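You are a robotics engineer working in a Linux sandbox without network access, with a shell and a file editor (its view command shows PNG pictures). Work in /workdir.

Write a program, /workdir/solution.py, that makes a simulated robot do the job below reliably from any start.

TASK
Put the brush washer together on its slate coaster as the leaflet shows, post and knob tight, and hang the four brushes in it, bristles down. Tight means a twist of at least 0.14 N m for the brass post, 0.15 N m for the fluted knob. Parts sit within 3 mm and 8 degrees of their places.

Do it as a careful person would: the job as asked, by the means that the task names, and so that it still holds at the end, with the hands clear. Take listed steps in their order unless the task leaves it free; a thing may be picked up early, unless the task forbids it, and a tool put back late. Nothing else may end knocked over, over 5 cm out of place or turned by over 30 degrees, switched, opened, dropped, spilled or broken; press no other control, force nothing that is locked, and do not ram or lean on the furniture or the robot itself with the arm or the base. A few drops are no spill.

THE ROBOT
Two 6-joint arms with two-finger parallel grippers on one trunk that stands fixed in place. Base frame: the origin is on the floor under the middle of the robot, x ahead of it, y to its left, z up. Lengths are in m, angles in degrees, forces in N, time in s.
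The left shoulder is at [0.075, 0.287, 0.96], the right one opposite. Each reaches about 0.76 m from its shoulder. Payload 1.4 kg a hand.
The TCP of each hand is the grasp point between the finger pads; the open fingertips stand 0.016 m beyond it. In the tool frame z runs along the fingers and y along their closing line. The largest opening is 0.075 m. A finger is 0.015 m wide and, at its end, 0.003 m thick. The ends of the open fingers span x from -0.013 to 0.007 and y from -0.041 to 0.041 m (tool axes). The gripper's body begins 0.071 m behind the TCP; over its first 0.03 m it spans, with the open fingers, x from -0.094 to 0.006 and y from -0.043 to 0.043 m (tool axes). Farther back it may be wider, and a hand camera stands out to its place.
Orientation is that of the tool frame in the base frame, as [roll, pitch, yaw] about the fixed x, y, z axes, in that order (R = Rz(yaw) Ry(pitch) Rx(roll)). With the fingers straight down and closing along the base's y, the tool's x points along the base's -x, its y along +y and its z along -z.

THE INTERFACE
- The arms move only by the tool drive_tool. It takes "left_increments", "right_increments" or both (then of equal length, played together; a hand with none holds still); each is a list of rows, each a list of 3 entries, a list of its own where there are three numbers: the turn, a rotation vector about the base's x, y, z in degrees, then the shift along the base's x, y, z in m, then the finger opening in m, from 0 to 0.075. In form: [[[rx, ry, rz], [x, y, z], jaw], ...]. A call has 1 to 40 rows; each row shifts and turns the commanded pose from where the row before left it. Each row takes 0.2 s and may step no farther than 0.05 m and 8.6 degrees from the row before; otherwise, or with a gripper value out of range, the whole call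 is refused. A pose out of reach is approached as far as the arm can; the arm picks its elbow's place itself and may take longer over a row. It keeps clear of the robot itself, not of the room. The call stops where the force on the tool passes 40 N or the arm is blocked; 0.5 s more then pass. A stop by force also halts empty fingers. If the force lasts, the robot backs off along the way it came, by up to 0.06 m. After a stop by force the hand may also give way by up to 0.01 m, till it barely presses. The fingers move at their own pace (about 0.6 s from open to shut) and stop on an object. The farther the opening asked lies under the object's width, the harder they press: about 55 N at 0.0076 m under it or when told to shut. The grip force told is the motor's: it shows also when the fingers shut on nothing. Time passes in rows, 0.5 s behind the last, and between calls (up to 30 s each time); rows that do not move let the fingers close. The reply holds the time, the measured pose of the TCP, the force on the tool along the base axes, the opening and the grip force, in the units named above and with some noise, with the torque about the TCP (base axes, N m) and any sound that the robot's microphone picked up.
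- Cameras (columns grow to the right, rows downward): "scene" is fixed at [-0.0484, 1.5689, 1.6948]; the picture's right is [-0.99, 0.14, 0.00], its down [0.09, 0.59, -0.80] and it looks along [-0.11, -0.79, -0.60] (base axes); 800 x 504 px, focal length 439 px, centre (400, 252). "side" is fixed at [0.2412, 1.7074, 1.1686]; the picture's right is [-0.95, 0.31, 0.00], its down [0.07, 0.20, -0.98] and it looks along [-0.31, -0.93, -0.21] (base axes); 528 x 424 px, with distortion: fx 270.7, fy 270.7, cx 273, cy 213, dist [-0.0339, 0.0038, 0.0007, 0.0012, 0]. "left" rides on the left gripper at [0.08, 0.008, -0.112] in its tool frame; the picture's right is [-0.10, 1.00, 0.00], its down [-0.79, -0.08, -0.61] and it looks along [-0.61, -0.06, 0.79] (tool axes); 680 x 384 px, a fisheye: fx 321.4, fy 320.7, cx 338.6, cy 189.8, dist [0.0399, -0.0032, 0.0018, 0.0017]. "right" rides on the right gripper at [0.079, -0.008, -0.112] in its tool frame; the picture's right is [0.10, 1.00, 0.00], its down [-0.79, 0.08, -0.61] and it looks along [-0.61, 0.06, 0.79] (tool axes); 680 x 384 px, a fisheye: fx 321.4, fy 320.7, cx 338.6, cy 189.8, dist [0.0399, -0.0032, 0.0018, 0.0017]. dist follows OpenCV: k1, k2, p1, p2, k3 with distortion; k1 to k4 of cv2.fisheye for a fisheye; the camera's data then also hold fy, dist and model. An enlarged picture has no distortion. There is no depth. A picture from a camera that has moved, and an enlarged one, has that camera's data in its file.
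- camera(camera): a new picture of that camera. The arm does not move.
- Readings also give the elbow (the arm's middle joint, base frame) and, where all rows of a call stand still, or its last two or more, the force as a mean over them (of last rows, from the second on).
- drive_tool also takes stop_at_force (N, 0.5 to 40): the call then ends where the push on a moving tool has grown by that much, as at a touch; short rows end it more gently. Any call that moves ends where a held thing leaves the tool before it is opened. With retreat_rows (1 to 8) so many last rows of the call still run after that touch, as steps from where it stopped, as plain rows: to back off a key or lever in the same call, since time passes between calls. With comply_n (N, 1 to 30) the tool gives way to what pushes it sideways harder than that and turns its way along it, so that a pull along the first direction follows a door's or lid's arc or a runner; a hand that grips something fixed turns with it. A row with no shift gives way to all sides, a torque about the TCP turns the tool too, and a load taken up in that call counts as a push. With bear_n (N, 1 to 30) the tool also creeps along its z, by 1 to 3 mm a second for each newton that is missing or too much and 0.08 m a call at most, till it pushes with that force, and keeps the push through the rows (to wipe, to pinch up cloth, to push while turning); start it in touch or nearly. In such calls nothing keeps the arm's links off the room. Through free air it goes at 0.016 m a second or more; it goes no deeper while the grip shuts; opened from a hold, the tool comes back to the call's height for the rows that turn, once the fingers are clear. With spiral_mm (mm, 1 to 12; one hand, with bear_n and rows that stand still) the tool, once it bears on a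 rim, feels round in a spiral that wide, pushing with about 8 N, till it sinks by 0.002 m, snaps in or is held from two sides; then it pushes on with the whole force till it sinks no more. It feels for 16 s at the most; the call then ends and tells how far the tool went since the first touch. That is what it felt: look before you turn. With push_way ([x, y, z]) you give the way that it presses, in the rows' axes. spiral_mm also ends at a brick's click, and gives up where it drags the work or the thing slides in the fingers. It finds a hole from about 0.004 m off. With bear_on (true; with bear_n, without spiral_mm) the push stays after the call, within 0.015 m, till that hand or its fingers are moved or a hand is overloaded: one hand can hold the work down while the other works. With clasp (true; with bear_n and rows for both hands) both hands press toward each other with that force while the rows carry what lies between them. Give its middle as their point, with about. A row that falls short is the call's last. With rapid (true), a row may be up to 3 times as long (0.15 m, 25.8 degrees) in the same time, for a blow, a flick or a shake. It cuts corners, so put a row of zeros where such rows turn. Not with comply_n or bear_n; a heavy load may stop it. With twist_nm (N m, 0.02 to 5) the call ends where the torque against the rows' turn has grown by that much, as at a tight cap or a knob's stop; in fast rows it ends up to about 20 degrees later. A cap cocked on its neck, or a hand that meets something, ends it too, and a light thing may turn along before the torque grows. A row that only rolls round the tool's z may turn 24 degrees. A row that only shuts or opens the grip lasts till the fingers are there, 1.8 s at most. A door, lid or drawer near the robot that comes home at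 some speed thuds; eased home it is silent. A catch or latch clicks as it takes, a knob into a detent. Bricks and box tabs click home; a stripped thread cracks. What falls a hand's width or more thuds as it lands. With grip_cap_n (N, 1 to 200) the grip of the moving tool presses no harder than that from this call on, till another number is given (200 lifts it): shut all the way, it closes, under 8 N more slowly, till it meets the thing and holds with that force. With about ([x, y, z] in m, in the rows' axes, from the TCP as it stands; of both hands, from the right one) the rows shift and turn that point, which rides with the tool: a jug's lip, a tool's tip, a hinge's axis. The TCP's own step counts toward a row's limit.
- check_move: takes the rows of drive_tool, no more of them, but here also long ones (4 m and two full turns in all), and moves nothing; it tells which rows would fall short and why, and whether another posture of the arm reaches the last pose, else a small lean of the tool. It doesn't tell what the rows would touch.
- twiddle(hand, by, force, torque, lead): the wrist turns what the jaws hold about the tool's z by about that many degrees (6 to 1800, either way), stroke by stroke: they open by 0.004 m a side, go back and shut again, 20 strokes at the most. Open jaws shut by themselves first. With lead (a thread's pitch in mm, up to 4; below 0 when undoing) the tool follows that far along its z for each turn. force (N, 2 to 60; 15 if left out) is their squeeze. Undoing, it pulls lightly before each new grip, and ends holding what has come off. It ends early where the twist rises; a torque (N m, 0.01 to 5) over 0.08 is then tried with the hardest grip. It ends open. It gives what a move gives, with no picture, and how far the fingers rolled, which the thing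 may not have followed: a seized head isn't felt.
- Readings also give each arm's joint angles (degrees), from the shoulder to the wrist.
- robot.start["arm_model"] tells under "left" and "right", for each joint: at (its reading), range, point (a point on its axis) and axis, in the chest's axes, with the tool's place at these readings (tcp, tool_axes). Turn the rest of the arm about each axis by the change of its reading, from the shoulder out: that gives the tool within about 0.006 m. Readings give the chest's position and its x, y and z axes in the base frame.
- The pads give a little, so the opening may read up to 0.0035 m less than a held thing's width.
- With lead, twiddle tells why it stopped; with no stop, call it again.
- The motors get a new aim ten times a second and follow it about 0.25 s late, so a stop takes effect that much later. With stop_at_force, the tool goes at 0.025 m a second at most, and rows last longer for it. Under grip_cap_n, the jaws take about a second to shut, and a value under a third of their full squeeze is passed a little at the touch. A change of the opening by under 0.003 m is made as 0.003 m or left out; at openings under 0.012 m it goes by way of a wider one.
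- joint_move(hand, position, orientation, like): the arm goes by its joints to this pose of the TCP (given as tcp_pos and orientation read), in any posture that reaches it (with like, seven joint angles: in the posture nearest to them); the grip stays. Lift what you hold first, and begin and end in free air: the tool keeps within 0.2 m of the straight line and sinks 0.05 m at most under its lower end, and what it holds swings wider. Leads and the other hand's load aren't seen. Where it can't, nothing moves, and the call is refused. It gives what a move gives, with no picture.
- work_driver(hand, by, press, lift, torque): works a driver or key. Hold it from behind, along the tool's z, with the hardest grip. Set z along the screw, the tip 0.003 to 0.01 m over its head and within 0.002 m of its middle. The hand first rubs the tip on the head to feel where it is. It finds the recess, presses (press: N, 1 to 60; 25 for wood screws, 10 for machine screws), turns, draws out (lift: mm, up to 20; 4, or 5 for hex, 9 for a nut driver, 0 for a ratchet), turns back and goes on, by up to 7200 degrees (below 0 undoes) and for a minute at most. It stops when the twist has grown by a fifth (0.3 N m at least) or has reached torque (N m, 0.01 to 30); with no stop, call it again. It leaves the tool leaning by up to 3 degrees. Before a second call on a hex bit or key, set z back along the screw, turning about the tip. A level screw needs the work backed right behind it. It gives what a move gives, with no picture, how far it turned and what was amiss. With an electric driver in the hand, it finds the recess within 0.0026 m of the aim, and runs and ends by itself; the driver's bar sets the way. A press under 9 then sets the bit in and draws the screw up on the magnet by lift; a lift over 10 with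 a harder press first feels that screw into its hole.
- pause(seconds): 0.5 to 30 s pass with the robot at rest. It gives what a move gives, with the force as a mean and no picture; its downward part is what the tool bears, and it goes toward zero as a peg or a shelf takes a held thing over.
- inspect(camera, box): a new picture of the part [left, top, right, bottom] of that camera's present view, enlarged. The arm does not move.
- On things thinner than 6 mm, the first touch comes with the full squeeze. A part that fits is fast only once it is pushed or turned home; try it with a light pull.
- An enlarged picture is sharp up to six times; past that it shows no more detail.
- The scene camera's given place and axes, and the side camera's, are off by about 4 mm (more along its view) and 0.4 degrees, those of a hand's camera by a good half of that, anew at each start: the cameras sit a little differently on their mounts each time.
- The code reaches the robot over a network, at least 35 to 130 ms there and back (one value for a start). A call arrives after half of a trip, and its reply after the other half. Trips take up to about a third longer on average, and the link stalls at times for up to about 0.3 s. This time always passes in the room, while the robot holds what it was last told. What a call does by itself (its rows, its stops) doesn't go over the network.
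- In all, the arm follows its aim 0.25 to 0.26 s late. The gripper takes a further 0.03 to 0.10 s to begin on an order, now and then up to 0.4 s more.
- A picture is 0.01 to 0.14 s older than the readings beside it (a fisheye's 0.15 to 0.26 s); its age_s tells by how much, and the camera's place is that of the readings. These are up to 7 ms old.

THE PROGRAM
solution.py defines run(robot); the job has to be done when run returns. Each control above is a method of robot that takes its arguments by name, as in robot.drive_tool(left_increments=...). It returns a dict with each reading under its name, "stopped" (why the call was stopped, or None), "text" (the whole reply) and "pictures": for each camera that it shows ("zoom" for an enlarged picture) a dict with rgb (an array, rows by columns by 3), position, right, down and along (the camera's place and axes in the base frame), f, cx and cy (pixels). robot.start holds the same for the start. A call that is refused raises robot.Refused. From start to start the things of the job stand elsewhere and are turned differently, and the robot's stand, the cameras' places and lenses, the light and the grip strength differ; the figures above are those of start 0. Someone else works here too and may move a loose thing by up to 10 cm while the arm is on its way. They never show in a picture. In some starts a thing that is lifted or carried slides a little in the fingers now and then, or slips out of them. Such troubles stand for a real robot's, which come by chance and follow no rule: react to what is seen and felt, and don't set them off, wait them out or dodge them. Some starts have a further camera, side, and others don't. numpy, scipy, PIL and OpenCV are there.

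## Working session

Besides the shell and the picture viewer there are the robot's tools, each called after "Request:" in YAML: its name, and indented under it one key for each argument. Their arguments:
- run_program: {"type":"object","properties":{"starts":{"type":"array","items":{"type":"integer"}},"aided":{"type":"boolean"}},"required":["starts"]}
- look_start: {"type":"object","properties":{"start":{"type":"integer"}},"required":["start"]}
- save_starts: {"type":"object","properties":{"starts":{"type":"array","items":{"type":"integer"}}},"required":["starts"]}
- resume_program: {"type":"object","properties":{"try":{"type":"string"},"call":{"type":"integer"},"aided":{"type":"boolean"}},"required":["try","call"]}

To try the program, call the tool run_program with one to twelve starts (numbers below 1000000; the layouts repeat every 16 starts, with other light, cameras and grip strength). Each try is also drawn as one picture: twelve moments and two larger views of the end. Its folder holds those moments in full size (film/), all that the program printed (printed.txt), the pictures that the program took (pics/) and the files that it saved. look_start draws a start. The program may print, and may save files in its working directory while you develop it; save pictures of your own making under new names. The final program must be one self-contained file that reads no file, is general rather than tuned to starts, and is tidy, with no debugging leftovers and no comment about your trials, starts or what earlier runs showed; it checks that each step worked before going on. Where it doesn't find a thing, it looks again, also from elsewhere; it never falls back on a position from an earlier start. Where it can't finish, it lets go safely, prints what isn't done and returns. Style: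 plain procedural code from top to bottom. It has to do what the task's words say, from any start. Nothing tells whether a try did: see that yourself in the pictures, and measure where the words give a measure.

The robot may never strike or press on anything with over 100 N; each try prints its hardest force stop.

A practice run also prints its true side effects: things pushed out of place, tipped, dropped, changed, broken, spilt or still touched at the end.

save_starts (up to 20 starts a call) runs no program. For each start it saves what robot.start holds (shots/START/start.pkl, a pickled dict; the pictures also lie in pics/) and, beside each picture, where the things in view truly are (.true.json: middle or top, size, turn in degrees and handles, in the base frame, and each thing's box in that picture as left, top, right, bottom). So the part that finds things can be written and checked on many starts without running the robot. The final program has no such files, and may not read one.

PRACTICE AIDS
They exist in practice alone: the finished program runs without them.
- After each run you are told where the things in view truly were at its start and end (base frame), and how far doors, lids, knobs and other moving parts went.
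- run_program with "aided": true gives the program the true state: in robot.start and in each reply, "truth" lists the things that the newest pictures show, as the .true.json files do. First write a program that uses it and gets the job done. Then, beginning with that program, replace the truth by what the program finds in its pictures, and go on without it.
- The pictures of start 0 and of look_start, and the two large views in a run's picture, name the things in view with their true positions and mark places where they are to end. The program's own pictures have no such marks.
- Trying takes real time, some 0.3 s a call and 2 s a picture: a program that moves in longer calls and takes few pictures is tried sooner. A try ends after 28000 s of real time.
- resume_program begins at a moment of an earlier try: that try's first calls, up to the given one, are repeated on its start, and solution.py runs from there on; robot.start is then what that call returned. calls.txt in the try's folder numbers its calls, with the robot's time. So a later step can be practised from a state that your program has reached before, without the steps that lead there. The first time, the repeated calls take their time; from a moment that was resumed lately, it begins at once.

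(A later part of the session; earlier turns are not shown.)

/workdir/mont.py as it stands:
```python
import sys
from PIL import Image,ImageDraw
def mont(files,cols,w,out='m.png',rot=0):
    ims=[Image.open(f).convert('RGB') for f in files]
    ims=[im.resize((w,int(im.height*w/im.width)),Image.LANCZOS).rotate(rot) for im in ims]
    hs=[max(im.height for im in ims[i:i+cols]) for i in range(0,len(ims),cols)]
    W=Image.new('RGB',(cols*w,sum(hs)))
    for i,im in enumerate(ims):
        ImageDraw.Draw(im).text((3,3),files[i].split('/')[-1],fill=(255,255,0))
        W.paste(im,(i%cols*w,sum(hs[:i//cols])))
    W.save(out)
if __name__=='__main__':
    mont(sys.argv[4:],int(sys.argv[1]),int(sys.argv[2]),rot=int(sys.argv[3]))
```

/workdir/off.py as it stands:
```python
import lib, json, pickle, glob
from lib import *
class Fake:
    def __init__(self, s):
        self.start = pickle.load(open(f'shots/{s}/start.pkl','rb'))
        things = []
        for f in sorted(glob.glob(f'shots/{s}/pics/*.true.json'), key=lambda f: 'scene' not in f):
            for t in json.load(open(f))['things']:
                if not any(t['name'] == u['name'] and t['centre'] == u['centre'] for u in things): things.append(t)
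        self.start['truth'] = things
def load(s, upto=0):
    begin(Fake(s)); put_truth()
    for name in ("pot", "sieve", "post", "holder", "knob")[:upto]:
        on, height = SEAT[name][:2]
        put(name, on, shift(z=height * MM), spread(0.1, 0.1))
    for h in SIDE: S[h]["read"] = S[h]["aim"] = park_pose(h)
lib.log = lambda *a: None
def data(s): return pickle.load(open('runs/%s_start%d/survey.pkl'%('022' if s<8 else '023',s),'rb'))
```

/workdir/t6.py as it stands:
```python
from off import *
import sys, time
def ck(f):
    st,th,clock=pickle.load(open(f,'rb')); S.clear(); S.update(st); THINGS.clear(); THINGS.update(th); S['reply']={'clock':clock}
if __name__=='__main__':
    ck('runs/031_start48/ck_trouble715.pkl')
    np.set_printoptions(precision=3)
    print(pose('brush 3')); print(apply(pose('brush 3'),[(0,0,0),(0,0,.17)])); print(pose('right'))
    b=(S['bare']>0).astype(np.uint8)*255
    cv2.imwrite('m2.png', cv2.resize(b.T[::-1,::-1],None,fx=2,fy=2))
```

Request:
run_program:
  starts: [53,54,55,56,57,58,59,60,61,62,64,68]
  aided: true

```text
start 53: the program ran to its end; ended at 475 s after 285 calls; force stops 0; side effects: none; picture: runs/032_start53/film.png
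truly, at the start (base frame, m): slate coaster middle [0.384, 0.067, 0.751], turned -92.0 degrees; steel rinsing pot middle [0.309, 0.235, 0.768], turned 4.0 degrees; sieve plate middle [0.512, 0.232, 0.76], turned -8.0 degrees; brush holder middle [0.455, 0.458, 0.751], turned -123.0 degrees; wash brush middle [0.378, -0.152, 0.76], turned -122.0 degrees; wash brush middle [0.355, -0.189, 0.76], turned -122.0 degrees; wash brush middle [0.332, -0.227, 0.76], turned -122.0 degrees; wash brush middle [0.309, -0.264, 0.76], turned -122.0 degrees; brass post middle [0.51, 0.36, 0.788], turned -90.0 degrees; fluted knob middle [0.52, -0.063, 0.749], turned -55.0 degrees; brush rest middle [0.343, -0.208, 0.751], turned -32.0 degrees; post block middle [0.51, 0.36, 0.752], turned -90.0 degrees
truly, at the end (base frame, m): slate coaster middle [0.384, 0.067, 0.751], turned -92.0 degrees; steel rinsing pot middle [0.384, 0.068, 0.784], turned -13.0 degrees; sieve plate middle [0.385, 0.068, 0.78], turned -30.0 degrees; brush holder middle [0.455, 0.458, 0.751], turned -123.0 degrees; wash brush middle [0.378, -0.152, 0.76], turned -122.0 degrees; wash brush middle [0.355, -0.189, 0.76], turned -122.0 degrees; wash brush middle [0.332, -0.227, 0.76], turned -122.0 degrees; wash brush middle [0.309, -0.264, 0.76], turned -122.0 degrees; brass post middle [0.554, 0.374, 0.761], turned -41.0 degrees; fluted knob middle [0.52, -0.063, 0.749], turned -55.0 degrees; post block middle [0.505, 0.359, 0.752], turned -90.0 degrees; brush rest middle [0.343, -0.208, 0.751], turned -32.0 degrees
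pot: the pot is not where it was
post: dev drop
post: could not find the post
post: could not find the post
post: dev: no more searching
post: dev: no more searching
post: dev: no more searching
post: dev: no more searching
post: dev: no more searching
Stopped: gave up on the post. Not done: post, holder, knob, brush 1, brush 2, brush 3, brush 4.

start 54: the program ran to its end; ended at 897 s after 618 calls; force stops 0; side effects: none; picture: runs/032_start54/film.png
truly, at the start (base frame, m): slate coaster middle [0.47, -0.202, 0.751], turned -4.0 degrees; steel rinsing pot middle [0.277, -0.153, 0.768], turned -99.0 degrees; sieve plate middle [0.407, 0.01, 0.76], turned -104.0 degrees; brush holder middle [0.288, 0.088, 0.751], turned -81.0 degrees; wash brush middle [0.432, -0.369, 0.76], turned -87.0 degrees; wash brush middle [0.434, -0.413, 0.76], turned -87.0 degrees; wash brush middle [0.436, -0.457, 0.76], turned -87.0 degrees; wash brush middle [0.438, -0.501, 0.76], turned -87.0 degrees; brass post middle [0.558, 0.105, 0.788], turned -87.0 degrees; fluted knob middle [0.313, -0.326, 0.749], turned 98.0 degrees; brush rest middle [0.435, -0.435, 0.751], turned 3.0 degrees; post block middle [0.558, 0.105, 0.752], turned -87.0 degrees
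truly, at the end (base frame, m): slate coaster middle [0.47, -0.201, 0.751], turned -4.0 degrees; steel rinsing pot middle [0.47, -0.201, 0.784], turned -173.0 degrees; sieve plate middle [0.469, -0.202, 0.78], turned 176.0 degrees; brush holder middle [0.47, -0.201, 0.863], turned 38.0 degrees; wash brush middle [0.487, -0.223, 0.872], turned -50.0 degrees; wash brush middle [0.448, -0.218, 0.872], turned 142.0 degrees; wash brush middle [0.452, -0.179, 0.872], turned -84.0 degrees; wash brush middle [0.492, -0.184, 0.872], turned -25.0 degrees; brass post middle [0.47, -0.201, 0.842], turned -172.0 degrees; fluted knob middle [0.47, -0.201, 0.883], turned -73.0 degrees; brush rest middle [0.435, -0.443, 0.751], turned 8.0 degrees
pot: dev drop
knob: dev drop
brush 1: dev drop
brush 3: dev drop
brush 3: the fingers can't get round the brush 3
The brush washer is together and the four brushes hang in it.

start 55: the program ran to its end; ended at 468 s after 348 calls; force stops 0; side effects: none; picture: runs/032_start55/film.png
truly, at the start (base frame, m): slate coaster middle [0.467, -0.032, 0.751], turned 180.0 degrees; steel rinsing pot middle [0.371, 0.253, 0.768], turned 32.0 degrees; sieve plate middle [0.547, 0.211, 0.76], turned -128.0 degrees; brush holder middle [0.451, 0.492, 0.751], turned -68.0 degrees; wash brush middle [0.412, -0.22, 0.76], turned -84.0 degrees; wash brush middle [0.417, -0.264, 0.76], turned -84.0 degrees; wash brush middle [0.422, -0.307, 0.76], turned -84.0 degrees; wash brush middle [0.426, -0.351, 0.76], turned -84.0 degrees; brass post middle [0.584, 0.377, 0.788], turned -122.0 degrees; fluted knob middle [0.606, 0.08, 0.749], turned -14.0 degrees; brush rest middle [0.419, -0.286, 0.751], turned 6.0 degrees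; post block middle [0.584, 0.377, 0.752], turned -122.0 degrees
truly, at the end (base frame, m): slate coaster middle [0.467, -0.032, 0.751], turned 180.0 degrees; steel rinsing pot middle [0.466, -0.032, 0.784], turned 152.0 degrees; sieve plate middle [0.467, -0.032, 0.78], turned -1.0 degrees; brush holder middle [0.466, -0.031, 0.863], turned -127.0 degrees; wash brush middle [0.412, -0.22, 0.76], turned -84.0 degrees; wash brush middle [0.417, -0.264, 0.76], turned -84.0 degrees; wash brush middle [0.422, -0.307, 0.76], turned -84.0 degrees; wash brush middle [0.426, -0.351, 0.76], turned -84.0 degrees; brass post middle [0.466, -0.032, 0.842], turned -29.0 degrees; fluted knob middle [0.626, 0.068, 0.75], turned 149.0 degrees; brush rest middle [0.419, -0.286, 0.751], turned 6.0 degrees; post block middle [0.57, 0.374, 0.752], turned -122.0 degrees
post: dev drop
knob: dev drop
knob: no way to carry the knob
knob: no way to carry the knob
knob: no way to carry the knob
knob: no way to carry the knob
knob: no way to carry the knob
knob: no way to carry the knob
knob: no way to carry the knob
Stopped: gave up on the knob. Not done: knob, brush 1, brush 2, brush 3, brush 4.

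start 56: the program ran to its end; ended at 753 s after 454 calls; force stops 0; side effects: none; picture: runs/032_start56/film.png
truly, at the start (base frame, m): slate coaster middle [0.429, 0.033, 0.751], turned 65.0 degrees; steel rinsing pot middle [0.245, 0.229, 0.768], turned 127.0 degrees; sieve plate middle [0.381, 0.319, 0.76], turned -100.0 degrees; brush holder middle [0.346, 0.621, 0.751], turned -39.0 degrees; wash brush middle [0.449, -0.11, 0.76], turned -107.0 degrees; wash brush middle [0.436, -0.152, 0.76], turned -107.0 degrees; wash brush middle [0.423, -0.194, 0.76], turned -107.0 degrees; wash brush middle [0.41, -0.236, 0.76], turned -107.0 degrees; brass post middle [0.414, 0.442, 0.788], turned -57.0 degrees; fluted knob middle [0.213, 0.088, 0.749], turned -9.0 degrees; post block middle [0.414, 0.442, 0.752], turned -57.0 degrees; brush rest middle [0.429, -0.173, 0.751], turned -17.0 degrees; leaflet middle [0.628, 0.416, 0.873], turned -78.0 degrees
truly, at the end (base frame, m): slate coaster middle [0.429, 0.033, 0.751], turned 65.0 degrees; steel rinsing pot middle [0.43, 0.033, 0.784], turned -171.0 degrees; sieve plate middle [0.43, 0.033, 0.78], turned -38.0 degrees; brush holder middle [0.43, 0.033, 0.863], turned -126.0 degrees; wash brush middle [0.449, -0.11, 0.76], turned -107.0 degrees; wash brush middle [0.436, -0.152, 0.76], turned -107.0 degrees; wash brush middle [0.423, -0.194, 0.76], turned -107.0 degrees; wash brush middle [0.41, -0.236, 0.76], turned -107.0 degrees; brass post middle [0.43, 0.033, 0.842], turned -97.0 degrees; fluted knob middle [0.16, 0.157, 0.749], turned -20.0 degrees; post block middle [0.41, 0.441, 0.752], turned -57.0 degrees; leaflet middle [0.637, 0.42, 0.873], turned -77.0 degrees
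post: dev drop
post: the post is not where it was
post: the post is not where it was
post: the post can't be taken as planned
knob: the knob is not where it was
knob: no way to carry the knob
knob: a pose was out of reach of the right arm
knob: no way to carry the knob
knob: no way to carry the knob
knob: no way to carry the knob
knob: no way to carry the knob
knob: no way to carry the knob
Stopped: gave up on the knob. Not done: knob, brush 1, brush 2, brush 3, brush 4.

start 57: the program ran to its end; ended at 491 s after 283 calls; force stops 0; side effects: none; picture: runs/032_start57/film.png
truly, at the start (base frame, m): slate coaster middle [0.446, 0.059, 0.751], turned 129.0 degrees; steel rinsing pot middle [0.361, 0.238, 0.768], turned 49.0 degrees; sieve plate middle [0.612, 0.12, 0.76], turned 94.0 degrees; brush holder middle [0.455, 0.469, 0.751], turned -110.0 degrees; wash brush middle [0.418, -0.212, 0.76], turned -65.0 degrees; wash brush middle [0.436, -0.252, 0.76], turned -65.0 degrees; wash brush middle [0.455, -0.292, 0.76], turned -65.0 degrees; wash brush middle [0.473, -0.332, 0.76], turned -65.0 degrees; brass post middle [0.484, 0.354, 0.788], turned -105.0 degrees; fluted knob middle [0.638, -0.052, 0.749], turned -134.0 degrees; brush rest middle [0.446, -0.272, 0.751], turned 25.0 degrees; post block middle [0.484, 0.354, 0.752], turned -105.0 degrees
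truly, at the end (base frame, m): slate coaster middle [0.446, 0.059, 0.751], turned 129.0 degrees; steel rinsing pot middle [0.446, 0.059, 0.784], turned 25.0 degrees; sieve plate middle [0.446, 0.058, 0.78], turned 81.0 degrees; brush holder middle [0.455, 0.469, 0.751], turned -110.0 degrees; wash brush middle [0.418, -0.212, 0.76], turned -65.0 degrees; wash brush middle [0.436, -0.252, 0.76], turned -65.0 degrees; wash brush middle [0.455, -0.292, 0.76], turned -65.0 degrees; wash brush middle [0.473, -0.332, 0.76], turned -65.0 degrees; brass post middle [0.401, -0.12, 0.748], turned -150.0 degrees; fluted knob middle [0.638, -0.052, 0.749], turned -134.0 degrees; post block middle [0.479, 0.356, 0.752], turned -104.0 degrees; brush rest middle [0.446, -0.272, 0.751], turned 25.0 degrees
post: dev drop
post: no way to carry the post
post: the post can't be taken as planned
post: the post is not in the hand as it should be
post: the post is not in the hand as it should be
post: the post is not in the hand as it should be
post: the post is not in the hand as it should be
post: the post is not in the hand as it should be
Stopped: gave up on the post. Not done: post, holder, knob, brush 1, brush 2, brush 3, brush 4.

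start 58: the program ran to its end; ended at 828 s after 561 calls; force stops 0; side effects: none; picture: runs/032_start58/film.png
truly, at the start (base frame, m): slate coaster middle [0.486, 0.087, 0.751], turned 127.0 degrees; steel rinsing pot middle [0.352, 0.265, 0.768], turned -125.0 degrees; sieve plate middle [0.498, 0.274, 0.76], turned -74.0 degrees; brush holder middle [0.41, 0.515, 0.751], turned 174.0 degrees; wash brush middle [0.504, -0.098, 0.76], turned -104.0 degrees; wash brush middle [0.493, -0.141, 0.76], turned -104.0 degrees; wash brush middle [0.482, -0.183, 0.76], turned -104.0 degrees; wash brush middle [0.471, -0.226, 0.76], turned -104.0 degrees; brass post middle [0.407, 0.41, 0.788], turned -73.0 degrees; fluted knob middle [0.315, 0.061, 0.749], turned -145.0 degrees; post block middle [0.407, 0.41, 0.752], turned -73.0 degrees; brush rest middle [0.487, -0.162, 0.751], turned -14.0 degrees
truly, at the end (base frame, m): slate coaster middle [0.486, 0.087, 0.751], turned 127.0 degrees; steel rinsing pot middle [0.485, 0.086, 0.784], turned 84.0 degrees; sieve plate middle [0.485, 0.085, 0.78], turned 131.0 degrees; brush holder middle [0.484, 0.086, 0.863], turned -155.0 degrees; wash brush middle [0.509, 0.098, 0.872], turned -104.0 degrees; wash brush middle [0.369, 0.202, 0.747], turned 14.0 degrees; wash brush middle [0.367, 0.039, 0.753], turned 11.0 degrees; wash brush middle [0.472, 0.112, 0.872], turned -64.0 degrees; brass post middle [0.485, 0.086, 0.842], turned 57.0 degrees; fluted knob middle [0.485, 0.086, 0.883], turned -65.0 degrees; post block middle [0.402, 0.408, 0.752], turned -73.0 degrees
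knob: dev drop
brush 1: dev drop
brush 3: dev drop
brush 3: the brush 3 is not in the hand as it should be
brush 3: the brush 3 is not in the hand as it should be
brush 3: the brush 3 is not in the hand as it should be
brush 3: the brush 3 is not in the hand as it should be
brush 3: the brush 3 is not in the hand as it should be
brush 3: the brush 3 is not in the hand as it should be
brush 3: the brush 3 is not in the hand as it should be
Stopped: gave up on the brush 3. Not done: brush 3, brush 4.

start 59: the program ran to its end; ended at 529 s after 303 calls; force stops 0; side effects: none; picture: runs/032_start59/film.png
truly, at the start (base frame, m): slate coaster middle [0.392, -0.021, 0.751], turned -168.0 degrees; steel rinsing pot middle [0.224, 0.271, 0.768], turned 71.0 degrees; sieve plate middle [0.399, 0.2, 0.76], turned -89.0 degrees; brush holder middle [0.416, 0.463, 0.751], turned 37.0 degrees; wash brush middle [0.422, -0.223, 0.76], turned -105.0 degrees; wash brush middle [0.411, -0.266, 0.76], turned -105.0 degrees; wash brush middle [0.399, -0.308, 0.76], turned -105.0 degrees; wash brush middle [0.388, -0.351, 0.76], turned -105.0 degrees; brass post middle [0.513, 0.256, 0.788], turned -115.0 degrees; fluted knob middle [0.312, 0.115, 0.749], turned 156.0 degrees; brush rest middle [0.405, -0.287, 0.751], turned -15.0 degrees; post block middle [0.513, 0.256, 0.752], turned -115.0 degrees; leaflet middle [0.682, 0.293, 0.873], turned -87.0 degrees
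truly, at the end (base frame, m): slate coaster middle [0.392, -0.021, 0.751], turned -168.0 degrees; steel rinsing pot middle [0.393, -0.02, 0.784], turned 14.0 degrees; sieve plate middle [0.394, -0.02, 0.78], turned -112.0 degrees; brush holder middle [0.416, 0.463, 0.751], turned 37.0 degrees; wash brush middle [0.422, -0.223, 0.76], turned -105.0 degrees; wash brush middle [0.411, -0.266, 0.76], turned -105.0 degrees; wash brush middle [0.399, -0.308, 0.76], turned -105.0 degrees; wash brush middle [0.388, -0.351, 0.76], turned -105.0 degrees; brass post middle [0.548, 0.239, 0.763], turned -112.0 degrees; brush rest middle [0.405, -0.287, 0.751], turned -15.0 degrees; post block middle [0.507, 0.257, 0.752], turned -115.0 degrees
post: dev drop
post: could not find the post
post: could not find the post
post: dev: no more searching
post: dev: no more searching
post: dev: no more searching
post: dev: no more searching
post: dev: no more searching
Stopped: gave up on the post. Not done: post, holder, knob, brush 1, brush 2, brush 3, brush 4.

start 60: the program ran to its end; ended at 1001 s after 661 calls; force stops 0; side effects: none; picture: runs/032_start60/film.png
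truly, at the start (base frame, m): slate coaster middle [0.455, -0.025, 0.751], turned 94.0 degrees; steel rinsing pot middle [0.358, 0.245, 0.768], turned -5.0 degrees; sieve plate middle [0.5, 0.206, 0.76], turned -160.0 degrees; brush holder middle [0.572, 0.521, 0.751], turned -167.0 degrees; wash brush middle [0.451, -0.188, 0.76], turned -83.0 degrees; wash brush middle [0.456, -0.232, 0.76], turned -83.0 degrees; wash brush middle [0.461, -0.275, 0.76], turned -83.0 degrees; wash brush middle [0.467, -0.319, 0.76], turned -83.0 degrees; brass post middle [0.42, 0.421, 0.788], turned -115.0 degrees; fluted knob middle [0.558, 0.062, 0.749], turned -175.0 degrees; post block middle [0.42, 0.421, 0.752], turned -115.0 degrees; brush rest middle [0.459, -0.253, 0.751], turned 7.0 degrees; leaflet middle [0.735, 0.236, 0.873], turned -82.0 degrees
truly, at the end (base frame, m): slate coaster middle [0.455, -0.025, 0.751], turned 94.0 degrees; steel rinsing pot middle [0.455, -0.024, 0.784], turned 173.0 degrees; sieve plate middle [0.455, -0.024, 0.78], turned 7.0 degrees; brush holder middle [0.455, -0.024, 0.863], turned 178.0 degrees; wash brush middle [0.456, 0.004, 0.872], turned -82.0 degrees; wash brush middle [0.427, -0.023, 0.872], turned -108.0 degrees; wash brush middle [0.454, -0.051, 0.872], turned -45.0 degrees; wash brush middle [0.483, -0.025, 0.872], turned -84.0 degrees; brass post middle [0.455, -0.024, 0.842], turned 18.0 degrees; fluted knob middle [0.455, -0.024, 0.883], turned -172.0 degrees; post block middle [0.415, 0.419, 0.752], turned -115.0 degrees; brush rest middle [0.459, -0.254, 0.751], turned 7.0 degrees
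post: dev drop
holder: dev drop
brush 3: dev drop
brush 4: dev drop
The brush washer is together and the four brushes hang in it.

start 61: the program ran to its end; ended at 286 s after 186 calls; force stops 0; side effects: none; picture: runs/032_start61/film.png
truly, at the start (base frame, m): slate coaster middle [0.529, -0.11, 0.751], turned -69.0 degrees; steel rinsing pot middle [0.494, 0.204, 0.768], turned -176.0 degrees; sieve plate middle [0.477, 0.071, 0.76], turned 175.0 degrees; brush holder middle [0.433, 0.336, 0.751], turned 164.0 degrees; wash brush middle [0.396, -0.26, 0.76], turned -97.0 degrees; wash brush middle [0.391, -0.304, 0.76], turned -97.0 degrees; wash brush middle [0.386, -0.347, 0.76], turned -97.0 degrees; wash brush middle [0.381, -0.391, 0.76], turned -97.0 degrees; brass post middle [0.59, 0.235, 0.788], turned -83.0 degrees; fluted knob middle [0.563, 0.078, 0.749], turned -44.0 degrees; brush rest middle [0.389, -0.325, 0.751], turned -7.0 degrees; post block middle [0.59, 0.235, 0.752], turned -83.0 degrees
truly, at the end (base frame, m): slate coaster middle [0.529, -0.11, 0.751], turned -69.0 degrees; steel rinsing pot middle [0.53, -0.11, 0.784], turned 144.0 degrees; sieve plate middle [0.53, -0.11, 0.78], turned 156.0 degrees; brush holder middle [0.433, 0.336, 0.751], turned 164.0 degrees; wash brush middle [0.396, -0.26, 0.76], turned -97.0 degrees; wash brush middle [0.391, -0.304, 0.76], turned -97.0 degrees; wash brush middle [0.386, -0.347, 0.76], turned -97.0 degrees; wash brush middle [0.381, -0.391, 0.76], turned -97.0 degrees; brass post middle [0.531, 0.143, 0.748], turned -95.0 degrees; fluted knob middle [0.563, 0.078, 0.749], turned -44.0 degrees; brush rest middle [0.389, -0.325, 0.751], turned -7.0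 degrees
pot: the pot is not where it was
pot: dev drop
post: dev drop
post: no way to carry the post
post: no way to carry the post
post: no way to carry the post
post: no way to carry the post
post: no way to carry the post
post: no way to carry the post
post: no way to carry the post
Stopped: gave up on the post. Not done: post, holder, knob, brush 1, brush 2, brush 3, brush 4.

start 62: the program ran to its end; ended at 793 s after 544 calls; force stops 0; side effects: none; picture: runs/032_start62/film.png
truly, at the start (base frame, m): slate coaster middle [0.475, 0.067, 0.751], turned 7.0 degrees; steel rinsing pot middle [0.331, 0.259, 0.768], turned 78.0 degrees; sieve plate middle [0.56, 0.258, 0.76], turned -155.0 degrees; brush holder middle [0.39, 0.461, 0.751], turned 112.0 degrees; wash brush middle [0.487, -0.151, 0.76], turned -69.0 degrees; wash brush middle [0.503, -0.192, 0.76], turned -69.0 degrees; wash brush middle [0.519, -0.233, 0.76], turned -69.0 degrees; wash brush middle [0.535, -0.274, 0.76], turned -69.0 degrees; brass post middle [0.416, 0.361, 0.788], turned -98.0 degrees; fluted knob middle [0.422, -0.068, 0.749], turned 49.0 degrees; post block middle [0.416, 0.361, 0.752], turned -98.0 degrees; brush rest middle [0.511, -0.213, 0.751], turned 21.0 degrees
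truly, at the end (base frame, m): slate coaster middle [0.475, 0.067, 0.751], turned 7.0 degrees; steel rinsing pot middle [0.475, 0.066, 0.784], turned 0.0 degrees; sieve plate middle [0.475, 0.066, 0.78], turned 112.0 degrees; brush holder middle [0.474, 0.067, 0.863], turned -148.0 degrees; wash brush middle [0.457, -0.161, 0.764], turned -82.0 degrees; wash brush middle [0.502, -0.19, 0.76], turned -68.0 degrees; wash brush middle [0.518, -0.231, 0.76], turned -69.0 degrees; wash brush middle [0.534, -0.272, 0.76], turned -68.0 degrees; brass post middle [0.475, 0.066, 0.842], turned 126.0 degrees; fluted knob middle [0.475, 0.066, 0.883], turned -161.0 degrees; post block middle [0.41, 0.361, 0.752], turned -98.0 degrees; brush rest middle [0.51, -0.211, 0.751], turned 21.0 degrees
sieve: dev drop
knob: dev drop
brush 1: dev drop
brush 1: the fingers missed the brush 1
brush 1: the fingers missed the brush 1
brush 1: the fingers missed the brush 1
brush 1: the fingers missed the brush 1
brush 1: the fingers missed the brush 1
brush 1: the fingers missed the brush 1
brush 1: the fingers missed the brush 1
Stopped: gave up on the brush 1. Not done: brush 1, brush 2, brush 3, brush 4.

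start 64: the program ran to its end; ended at 346 s after 213 calls; force stops 0; side effects: none; picture: runs/032_start64/film.png
truly, at the start (base frame, m): slate coaster middle [0.388, -0.022, 0.751], turned 1.0 degrees; steel rinsing pot middle [0.593, -0.163, 0.768], turned -94.0 degrees; sieve plate middle [0.557, -0.002, 0.76], turned 24.0 degrees; brush holder middle [0.438, 0.276, 0.751], turned 58.0 degrees; wash brush middle [0.487, -0.272, 0.76], turned -97.0 degrees; wash brush middle [0.482, -0.316, 0.76], turned -97.0 degrees; wash brush middle [0.476, -0.36, 0.76], turned -97.0 degrees; wash brush middle [0.47, -0.403, 0.76], turned -97.0 degrees; brass post middle [0.599, 0.276, 0.788], turned -87.0 degrees; fluted knob middle [0.489, -0.187, 0.749], turned -84.0 degrees; brush rest middle [0.479, -0.338, 0.751], turned -7.0 degrees
truly, at the end (base frame, m): slate coaster middle [0.388, -0.022, 0.751], turned 1.0 degrees; steel rinsing pot middle [0.388, -0.021, 0.784], turned -67.0 degrees; sieve plate middle [0.389, -0.021, 0.78], turned 21.0 degrees; brush holder middle [0.438, 0.276, 0.751], turned 58.0 degrees; wash brush middle [0.487, -0.272, 0.76], turned -97.0 degrees; wash brush middle [0.482, -0.316, 0.76], turned -97.0 degrees; wash brush middle [0.476, -0.36, 0.76], turned -97.0 degrees; wash brush middle [0.47, -0.403, 0.76], turned -97.0 degrees; brass post middle [0.513, 0.211, 0.748], turned -106.0 degrees; fluted knob middle [0.489, -0.187, 0.749], turned -84.0 degrees; brush rest middle [0.479, -0.338, 0.751], turned -7.0 degrees
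pot: dev drop
post: dev drop
post: no way to carry the post
post: no way to carry the post
post: no way to carry the post
post: no way to carry the post
post: no way to carry the post
post: no way to carry the post
post: no way to carry the post
Stopped: gave up on the post. Not done: post, holder, knob, brush 1, brush 2, brush 3, brush 4.

start 68: the program ran to its end; ended at 765 s after 533 calls; force stops 0; side effects: none; picture: runs/032_start68/film.png
truly, at the start (base frame, m): slate coaster middle [0.385, 0.06, 0.751], turned -43.0 degrees; steel rinsing pot middle [0.331, 0.241, 0.768], turned 101.0 degrees; sieve plate middle [0.472, 0.268, 0.76], turned 76.0 degrees; brush holder middle [0.361, 0.384, 0.751], turned 165.0 degrees; wash brush middle [0.554, -0.111, 0.76], turned -92.0 degrees; wash brush middle [0.552, -0.154, 0.76], turned -92.0 degrees; wash brush middle [0.55, -0.198, 0.76], turned -92.0 degrees; wash brush middle [0.548, -0.242, 0.76], turned -92.0 degrees; brass post middle [0.522, 0.371, 0.788], turned -130.0 degrees; fluted knob middle [0.601, -0.001, 0.749], turned 171.0 degrees; post block middle [0.522, 0.371, 0.752], turned -130.0 degrees; leaflet middle [0.717, 0.271, 0.873], turned -91.0 degrees; brush rest middle [0.551, -0.176, 0.751], turned -2.0 degrees
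truly, at the end (base frame, m): slate coaster middle [0.384, 0.06, 0.751], turned -44.0 degrees; steel rinsing pot middle [0.384, 0.059, 0.784], turned 15.0 degrees; sieve plate middle [0.384, 0.059, 0.78], turned -16.0 degrees; brush holder middle [0.384, 0.06, 0.863], turned -96.0 degrees; wash brush middle [0.558, -0.109, 0.76], turned -92.0 degrees; wash brush middle [0.557, -0.159, 0.758], turned -115.0 degrees; wash brush middle [0.387, 0.088, 0.872], turned 1.0 degrees; wash brush middle [0.551, -0.241, 0.76], turned -93.0 degrees; brass post middle [0.384, 0.059, 0.842], turned 118.0 degrees; fluted knob middle [0.384, 0.059, 0.883], turned -31.0 degrees; post block middle [0.516, 0.37, 0.752], turned -130.0 degrees
sieve: dev drop
knob: dev drop
brush 1: dev drop
brush 2: no way to carry the brush 2
brush 2: no way to carry the brush 2
brush 2: no way to carry the brush 2
brush 2: no way to carry the brush 2
brush 2: no way to carry the brush 2
brush 2: no way to carry the brush 2
brush 2: no way to carry the brush 2
brush 2: no way to carry the brush 2
Stopped: gave up on the brush 2. Not done: brush 2, brush 3, brush 4.
```

```bash
cd /workdir; for s in 53 55 56 57 58 59 61 62 64 68; do echo "== $s"; ./lg 032_start$s "truth:| fit| case|step|lowered|trim|stroke|CHECK|views|rings|placed|no more" 170 | grep -A40 -m1 "DROP [a-z]* *[0-9]* at" | grep -E "DROP|found|TROUBLE|gripped|heard" | cut -c1-130 | uniq -f3 | head -14; done
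```

```text
== 53
[ 126| 433] DROP post at [511.08 365.14 839.84] k 3
[ 129| 437] TROUBLE post dev drop
[ 292| 824] TROUBLE post could not find the post
[ 456|1143] TROUBLE post could not find the post
== 55
[ 138| 454] DROP post at [583.61 372.02 815.21] k 2
[ 141| 458] TROUBLE post dev drop
[ 146| 475] found post [582.37 371.01 748.73] [-0.01 -0. 1. ]
[ 158| 497] gripped post 0.014 [-0.16 -0.29 -0.27 0.22 -0.27 1.21]
[ 355|1036] gripped holder 0.021 [-0.18 -0.28 -0.4 -1.89 -0.03 0.91]
[ 398|1137] gripped knob 0.025 [-0.04 -0.08 -0.41 2.04 0.15 0.59]
[ 401|1144] DROP knob at [606.5 74.56 790. ] k 1
[ 403|1148] TROUBLE knob dev drop
[ 409|1162] found knob [629.13 64.2 757.04] [ 0. 0. -1.]
[ 409|1163] TROUBLE knob no way to carry the knob
[ 417|1178] found knob [629.81 64.69 757.02] [ 0. 0. -1.]
[ 417|1179] TROUBLE knob no way to carry the knob
[ 426|1195] found knob [629.57 64.91 757.02] [ 0. 0. -1.]
[ 426|1196] TROUBLE knob no way to carry the knob
== 56
[ 162| 543] DROP post at [432.14 411.09 851.68] k 4
[ 163| 546] TEXT heard: thud
[ 164| 547] TROUBLE post dev drop
[ 230| 710] found post [454.04 419.01 748.8 ] [ 0.55 -0.83 -0.01]
[ 240| 731] TROUBLE post the post is not where it was
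[ 306| 868] found post [453.6 419.8 748.29] [ 0.56 -0.83 -0.01]
[ 315| 887] TROUBLE post the post is not where it was
[ 330| 917] found post [452.71 419.72 749.54] [ 0.58 -0.81 -0.04]
[ 340| 934] TROUBLE post the post can't be taken as planned
[ 356| 962] gripped post 0.016 [-0.1 -0.31 -0.06 0.33 0.22 1.1 ]
[ 538|1375] gripped holder 0.021 [-0.11 -0.06 -0.12 0.92 0.59 0.97]
[ 577|1465] TROUBLE knob the knob is not where it was
[ 586|1480] found knob [165.6 153.69 740.01] [0. 0. 1.]
[ 586|1481] TROUBLE knob no way to carry the knob
== 57
[ 159| 599] DROP post at [492.18 328.39 844.95] k 4
[ 162| 604] TROUBLE post dev drop
[ 232| 788] found post [502.02 321.33 741.38] [-0.24 -0.97 0.02]
[ 232| 789] TROUBLE post no way to carry the post
[ 307| 962] found post [487.74 271.46 746.04] [ 0.25 0.97 -0.03]
[ 317| 979] TROUBLE post the post can't be taken as planned
[ 336|1012] gripped post 0.016 [-0.35 -0.2 0.18 -0.05 -0.49 -0.15]
[ 388|1136] gripped post 0.017 [ 0.54 0.49 0.48 1.85 -2.59 1.12]
[ 403|1200] TROUBLE post the post is not in the hand as it should be
== 58
[ 312| 993] DROP knob at [313.96 59.25 871.39] k 4
[ 313| 995] TEXT heard: thud
[ 314| 996] TROUBLE knob dev drop
[ 320|1013] found knob [315.67 59.05 739.99] [-0. -0. 1.]
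[ 332|1032] gripped knob 0.025 [ 0.15 -0.03 -0.34 -0.23 -0.33 -0.29]
[ 587|1607] gripped brush 1 0.009 [-0.02 -0.34 -0.13 -2.57 2.08 -4.13]
[ 590|1613] DROP brush 1 at [412.07 -77.79 815.57] k 1
[ 593|1616] TROUBLE brush 1 dev drop
[ 603|1631] found brush 1 [408.99 -75.09 763.51] [ 0.97 -0.22 -0.06]
[ 617|1651] gripped brush 1 0.01 [ 0.24 -0.22 0.13 -0.05 -0.53 0.39]
[ 678|1789] gripped brush 2 0.01 [ 0.14 0.51 -0.08 0.48 0.38 -1.2 ]
[ 723|1904] gripped brush 3 0.009 [-0.24 -0.63 0.08 -1.01 -0.69 0.01]
[ 726|1913] DROP brush 3 at [ 358.14 -169.14 898.57] k 4
[ 729|1917] TROUBLE brush 3 dev drop
== 59
[ 184| 587] DROP post at [512.54 250.97 819.11] k 2
[ 187| 593] TROUBLE post dev drop
[ 348| 938] TROUBLE post could not find the post
[ 510|1231] TROUBLE post could not find the post
== 61
[ 67| 239] DROP pot at [464.02 180.85 798.27] k 3
[ 70| 244] TROUBLE pot dev drop
[ 77| 268] found pot [434.98 180.33 740.04] [-0. 0. 1.]
[ 96| 311] gripped pot 0.007 [-0.04 0.16 0.11 -0.65 0.31 -0.72]
[ 123| 412] gripped sieve 0.017 [-0.05 -0.6 0.07 0.21 -0.94 0.39]
[ 155| 518] gripped post 0.014 [ 0.22 -0.57 0.01 -0.48 0.29 0.82]
[ 159| 527] DROP post at [595.81 133.07 786.84] k 4
[ 161| 533] TROUBLE post dev drop
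[ 209| 665] found post [572.82 142.46 755.13] [-1. 0.1 -0.01]
[ 209| 665] TROUBLE post no way to carry the post
[ 220| 691] found post [575.23 141.32 750.48] [-1. 0.09 -0. ]
[ 220| 692] TROUBLE post no way to carry the post
[ 230| 719] found post [579.25 139.49 743.56] [-1. 0.08 -0.04]
[ 230| 719] TROUBLE post no way to carry the post
== 62
[ 99| 359] DROP sieve at [552.02 253.27 813.84] k 2
[ 102| 363] TROUBLE sieve dev drop
[ 108| 383] found sieve [554.24 250.84 740.04] [ 0. -0. 1.]
[ 117| 402] gripped sieve 0.016 [-0.09 -0.2 -0. -1.55 1. -0.11]
[ 155| 528] gripped post 0.015 [-0.27 -0.01 -0.05 0.49 -0.1 0.62]
[ 326|1012] gripped holder 0.021 [-0.64 0.29 -0.02 -0.1 0.13 0.07]
[ 359|1106] gripped knob 0.025 [ 0.12 -0.23 -0.07 -0.88 0.31 0.9 ]
[ 363|1116] DROP knob at [413.46 -73.66 838.15] k 3
[ 364|1119] TEXT heard: thud
[ 366|1121] TROUBLE knob dev drop
[ 377|1143] found knob [413.7 -71.42 740.02] [-0. -0. 1.]
[ 396|1169] gripped knob 0.025 [ 0.1 -0.03 -0.07 3.05 -0.68 1.68]
[ 634|1707] gripped brush 1 0.010 [ 0.01 -0.02 0.07 -0.93 -0.22 0.03]
[ 638|1718] DROP brush 1 at [ 366.65 -193.47 891.63] k 4
== 64
[ 51| 184] DROP pot at [ 517.71 -111.56 776.4 ] k 4
[ 54| 188] TROUBLE pot dev drop
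[ 60| 210] found pot [ 513.65 -112.62 740.02] [-0. -0. 1.]
[ 70| 235] gripped pot 0.007 [-0.13 0.12 -0.05 -1.08 -0.49 1.18]
[ 96| 332] gripped sieve 0.016 [-0.17 -0.3 -0.06 -1.09 -0.5 0.74]
[ 128| 439] gripped post 0.014 [ 0.12 -0.54 0.06 0.11 0.84 0.52]
[ 132| 450] DROP post at [569.26 190.7 787.8 ] k 3
[ 134| 454] TROUBLE post dev drop
[ 160| 528] found post [548.25 196.27 756.73] [-0.95 0.3 -0.01]
[ 160| 529] TROUBLE post no way to carry the post
[ 190| 600] found post [549.38 197.29 757.63] [-0.95 0.3 -0.01]
[ 190| 601] TROUBLE post no way to carry the post
[ 220| 680] found post [548.57 197.42 758.32] [-0.95 0.3 -0.01]
[ 220| 680] TROUBLE post no way to carry the post
== 68
[ 69| 267] DROP sieve at [453.91 275.04 797.02] k 1
[ 72| 272] TROUBLE sieve dev drop
[ 78| 297] found sieve [454.61 276.14 740.05] [-0. 0. 1.]
[ 89| 322] gripped sieve 0.017 [-0.1 0.1 -0.05 0.2 -0.19 0.46]
[ 120| 439] gripped post 0.014 [-0.41 -0.18 -0.2 -0.28 -0.15 0.37]
[ 290| 953] gripped holder 0.021 [0.03 0.46 0.07 1.67 0.32 0.6 ]
[ 328|1060] gripped knob 0.025 [ 0.26 0.2 0.06 -1.28 -2.59 1.23]
[ 331|1069] DROP knob at [587.12 0.72 788.63] k 1
[ 333|1074] TROUBLE knob dev drop
[ 341|1093] found knob [587.8 1.15 740. ] [-0. -0. 1.]
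[ 352|1113] gripped knob 0.025 [ 0. -0.13 0.04 -1.22 0.6 0.1 ]
[ 581|1670] gripped brush 1 0.010 [ 0.12 0.29 -0.06 1.61 -0.17 0.98]
[ 584|1678] DROP brush 1 at [ 429.37 -145.73 792.61] k 4
[ 587|1682] TROUBLE brush 1 dev drop
```

```bash
cd /workdir && for s in 57 58 62 68; do echo "== $s"; ./lg 032_start$s "step|lowered|trim|stroke|CHECK|views|rings|placed|no more| case" 150 | grep -B9 -m$([ $s = 57 ] && echo 1 || echo 1) -E "not in the hand|fingers missed|no way to carry the brush" ; done; for s in 61 64; do ./lg 032_start$s "XX" 150 | grep -m1 -B3 "found post.*\[-[01]" ; done
```

```text
== 57
[ 390|1159] truth: post [ 19. -32. 7.] z767 tilt 83/92 yaw 14.0
[ 403|1184] fit163 right x2.4 sur 15 post 0.33/471 d3.5mm 2.1deg
[ 403|1184] fit164 right x2.4 sur 13 post 0.37/466 d9.6mm 5.8deg
[ 403|1186] fit165 right x2.4 sur 12 post 0.41/446 d12.4mm 4.4deg
[ 403|1187] fit166 right x2.4 sur 11 post 0.44/450 d12.3mm 3.9deg
[ 403|1197] fit167 right x1.7 sur 8 post 0.38/372 d10.7mm 6.6deg
[ 403|1198] fit168 right x1.7 sur 4 post 0.42/372 d8.3mm 3.6deg
[ 403|1199] fit169 right x1.7 sur 5 post 0.42/360 d13.0mm 4.2deg
[ 403|1200] fit170 right x1.7 sur 8 post 0.46/319 d13.8mm 5.7deg
[ 403|1200] TROUBLE post the post is not in the hand as it should be
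== 58
[ 740|1939] fit157 right x3.1 sur 2 brush 3 0.94/339 d2.1mm 1.0deg
[ 740|1939] truth: brush 3 [-7. -3. 3.] z743 tilt 89/89 yaw -105.0
[ 742|1942] fit158 right x2.5 sur 0 brush 3 0.96/394 d0.8mm 0.0deg
[ 742|1942] truth: brush 3 [-6. -3. 3.] z743 tilt 89/89 yaw -105.0
[ 750|1954] gripped brush 3 0.010 [ 0.06 -0.88 0.15 -1.03 -1.34 -1.23]
[ 751|1960] fit159 right x1.9 sur 13 brush 3 0.37/311 d9.0mm 3.4deg
[ 751|1960] fit160 right x1.9 sur 12 brush 3 0.37/397 d20.0mm 7.7deg
[ 751|1965] fit161 right x1.3 sur 7 brush 3 0.46/329 d41.7mm 17.0deg
[ 751|1965] fit162 right x1.3 sur 12 brush 3 0.33/273 d15.4mm 6.6deg
[ 751|1965] TROUBLE brush 3 the brush 3 is not in the hand as it should be
== 62
[ 651|1742] fit138 right x3.1 sur 3 brush 1 0.94/353 d10.1mm 0.5deg
[ 651|1742] truth: brush 1 [-9. -3. -0.] z755 tilt 91/91 yaw -80.0
[ 651|1742] found brush 1 [ 369.33 -195. 764.6 ] [ 0.94 0.35 -0.01]
[ 651|1742] plan brush 1 ((2.722), 'right', 95, (-0.000)) ((2.722), 'right', 95, (-0.000))
[ 657|1750] fit139 right x3.1 sur 2 brush 1 0.96/354 d2.7mm 0.7deg
[ 657|1750] truth: brush 1 [-10. -4. 1.] z755 tilt 91/91 yaw -80.0
[ 659|1754] fit140 right x2.6 sur 1 brush 1 0.95/429 d1.1mm 0.0deg
[ 659|1754] truth: brush 1 [-9. -4. 0.] z755 tilt 91/91 yaw -80.0
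[ 662|1757] gripped brush 1 0.019 [ 0.07 -0.57 -0.16 -0.34 -0.6 0.68]
[ 664|1760] TROUBLE brush 1 the fingers missed the brush 1
== 68
[ 687|1908] fit142 right x3.6 sur 0 brush 1 0.92/182 d0.4mm 0.1deg | holder 0.89/412 d0.2mm 0.0deg | pot 1.00/150 d0.2mm 0.0deg
[ 687|1908] truth: brush 1 [-12. 4. -2.] z836 tilt 0/0 yaw 3.0 | holder [-14. 2. 0.] z852 tilt 0/0 yaw -96.0 | pot [-14. 3. 0.] z756 tilt 0/0 yaw 15.0
[ 689|1915] fit143 right x4.2 sur 1 brush 1 0.91/174 d0.6mm 0.0deg | holder 0.91/440 d0.2mm 0.0deg | pot 0.98/151 d0.2mm 0.0deg
[ 689|1915] truth: brush 1 [-13. 4. -1.] z814 tilt 0/0 yaw 3.0 | holder [-14. 2. 0.] z852 tilt 0/0 yaw -96.0 | pot [-14. 3. 0.] z756 tilt 0/0 yaw 15.0
[ 691|1924] fit144 right x4.2 sur 2 brush 1 0.93/163 d1.7mm 0.2deg | holder 0.91/441 d0.2mm 0.0deg | pot 0.97/271 d0.4mm 0.0deg
[ 691|1924] truth: brush 1 [-13. 3. -2.] z792 tilt 1/1 yaw 3.0 | holder [-14. 2. 0.] z852 tilt 0/0 yaw -96.0 | pot [-14. 3. 0.] z756 tilt 0/0 yaw 15.0
[ 694|1932] fit145 right x4.2 sur 1 brush 1 0.92/210 d1.2mm 0.3deg | holder 0.92/432 d0.1mm 0.0deg | pot 0.97/299 d0.3mm 0.0deg
[ 694|1932] truth: brush 1 [-15. 3. -1.] z787 tilt 0/0 yaw 1.0 | holder [-14. 2. 0.] z852 tilt 0/0 yaw -96.0 | pot [-14. 3. 0.] z756 tilt 0/0 yaw 15.0
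[ 694|1933] plan brush 2 (inf, None, None, None) (inf, None, None, None)
[ 694|1933] TROUBLE brush 2 no way to carry the brush 2
[ 8| 44] found sieve [474.63 76.61 740.01] [ 0. -0. 1.]
[ 8| 53] fit008 left x3.8 sur 1 post 0.90/236 d5.0mm 0.3deg
[ 8| 53] truth: post [0. 2. 1.] z746 tilt 0/0 yaw -83.0
[ 8| 53] found post [590.27 236.7 746.52] [-0.01 -0. 1. ]
[ 160| 528] case008 ['post'] ['0.69 s11', '0.67 s11', '0.52 s8', '0.54 s9', '0.63 s12', '0.34 s5']
[ 160| 528] fit068 left x3.9 sur 11 post 0.69/286 d24.7mm 0.9deg
[ 160| 528] truth: post [-5. -2. 8.] z737 tilt 91/92 yaw -106.0
[ 160| 528] found post [548.25 196.27 756.73] [-0.95 0.3 -0.01]
```

```bash
cd /workdir && python3 mont.py 4 400 0 runs/032_start64/fit068.jpg runs/032_start57/fit16{2,3,7}.jpg runs/032_start58/fit15{8,9}.jpg runs/032_start62/fit140.jpg $(ls runs/032_start53/fit*.jpg | tail -1); ./lg 032_start57 "step|lowered|trim|stroke|CHECK|views|rings|placed|no more| case" 150 | awk '/336\|1012/{f=1} f{print; n++} n>24{exit}'
```

```text
[ 336|1012] gripped post 0.016 [-0.35 -0.2 0.18 -0.05 -0.49 -0.15]
[ 337|1019] fit142 left x3.0 sur 5 post 0.36/709 d1.7mm 0.5deg
[ 337|1020] fit143 left x3.0 sur 10 post 0.38/808 d11.1mm 3.1deg
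[ 337|1022] fit144 left x3.0 sur 2 post 0.69/647 d2.2mm 0.8deg
[ 337|1022] truth: post [13. 35. 2.] z769 tilt 88/91 yaw 165.0
[ 337|1034] fit145 left x2.2 sur 8 post 0.43/534 d10.5mm 5.2deg
[ 337|1035] fit146 left x2.2 sur 5 post 0.41/629 d7.8mm 3.7deg
[ 337|1037] fit147 left x2.2 sur 2 post 0.70/540 d2.0mm 1.0deg
[ 337|1037] truth: post [13. 35. 2.] z769 tilt 88/91 yaw 165.0
[ 352|1062] fit148 left x3.0 sur 1 post 0.75/639 d0.3mm 0.1deg
[ 352|1062] truth: post [ 17. -30. 0.] z771 tilt 89/92 yaw 15.0
[ 362|1084] fit149 left x3.1 sur 0 post 0.72/528 d1.2mm 1.2deg
[ 362|1084] truth: post [ 17. -30. 1.] z734 tilt 89/92 yaw 15.0
[ 362|1088] fit150 left x2.8 sur 0 post 0.70/493 d1.1mm 1.3deg
[ 362|1088] truth: post [ 17. -30. 1.] z734 tilt 89/92 yaw 15.0
[ 362|1092] plan post ((6.766), 'right', 55, (-59.567)) ((13.646), 'left', 105, (-59.567))
[ 377|1114] fit151 right x3.1 sur 6 post 0.70/441 d4.6mm 0.8deg
[ 377|1114] truth: post [ 18. -32. 3.] z734 tilt 88/92 yaw 15.0
[ 377|1119] fit152 right x2.5 sur 2 post 0.69/381 d4.6mm 1.2deg
[ 377|1119] truth: post [ 19. -33. 4.] z734 tilt 88/92 yaw 15.0
[ 381|1124] fit153 right x2.8 sur 4 post 0.68/524 d1.4mm 0.6deg
[ 381|1124] truth: post [ 18. -32. 4.] z734 tilt 88/92 yaw 15.0
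[ 381|1128] fit154 right x2.0 sur 1 post 0.71/426 d1.5mm 1.4deg
[ 381|1128] truth: post [ 19. -33. 4.] z734 tilt 87/92 yaw 15.0
[ 388|1136] gripped post 0.017 [ 0.54 0.49 0.48 1.85 -2.59 1.12]
```

View /workdir/m.png

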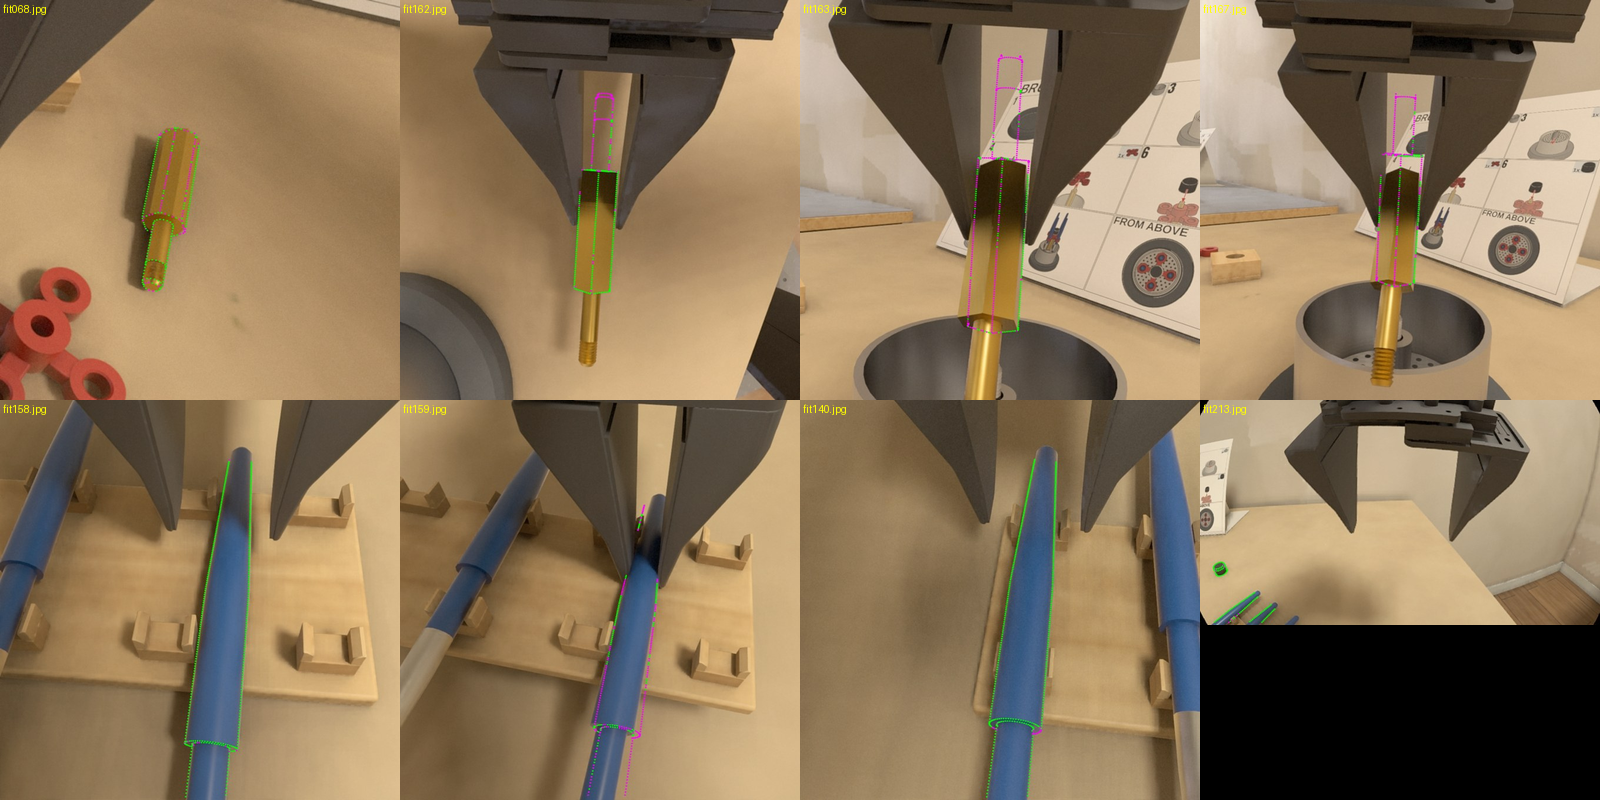

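```bash
cd /workdir && ls runs/032_start61/pics | sed -n '1,6p'; cat runs/032_start61/pics/$(ls runs/032_start61/pics | grep json | grep -v true | sed -n 12p) | cut -c1-600; cat > t9.py <<'EOF'
from t6 import *
import json, re, os
from PIL import Image
def wide_pics(d, t0, t1):
    calls={int(l.split()[0]):(float(l.split()[1]),l.split()[3]) for l in open(d+'/calls.txt') if l.split()[0].isdigit()}
    return [(n,t) for n,(t,k) in calls.items() if t0<t<t1 and k=='camera']
if __name__=='__main__':
    print(wide_pics('runs/032_start61',160,212)); print(len(os.listdir('runs/032_start61/pics')), sorted(os.listdir('runs/032_start61/pics'))[100:112])
EOF
python3 t9.py
```

```text
000_left.json
000_left.png
000_right.json
000_right.png
000_scene.json
000_scene.png
{"position": [0.3164, 0.1591, 1.0367], "right": [0.5702, 0.8215, -0.0024], "down": [0.649, -0.4487, 0.6143], "along": [0.5035, -0.3519, -0.7891], "f": 1219.6, "cx": -498.7, "cy": 382.4, "age_s": 0.231}
[(129, 169.1), (132, 176.6), (134, 180.1), (137, 187.9), (140, 195.8), (142, 199.9), (145, 206.0), (147, 209.5)]
162 ['126_zoom.json', '126_zoom.png', '128_zoom.json', '128_zoom.png', '132_zoom.json', '132_zoom.png', '134_zoom.json', '134_zoom.png', '137_zoom.json', '137_zoom.png', '143_zoom.json', '143_zoom.png']
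```

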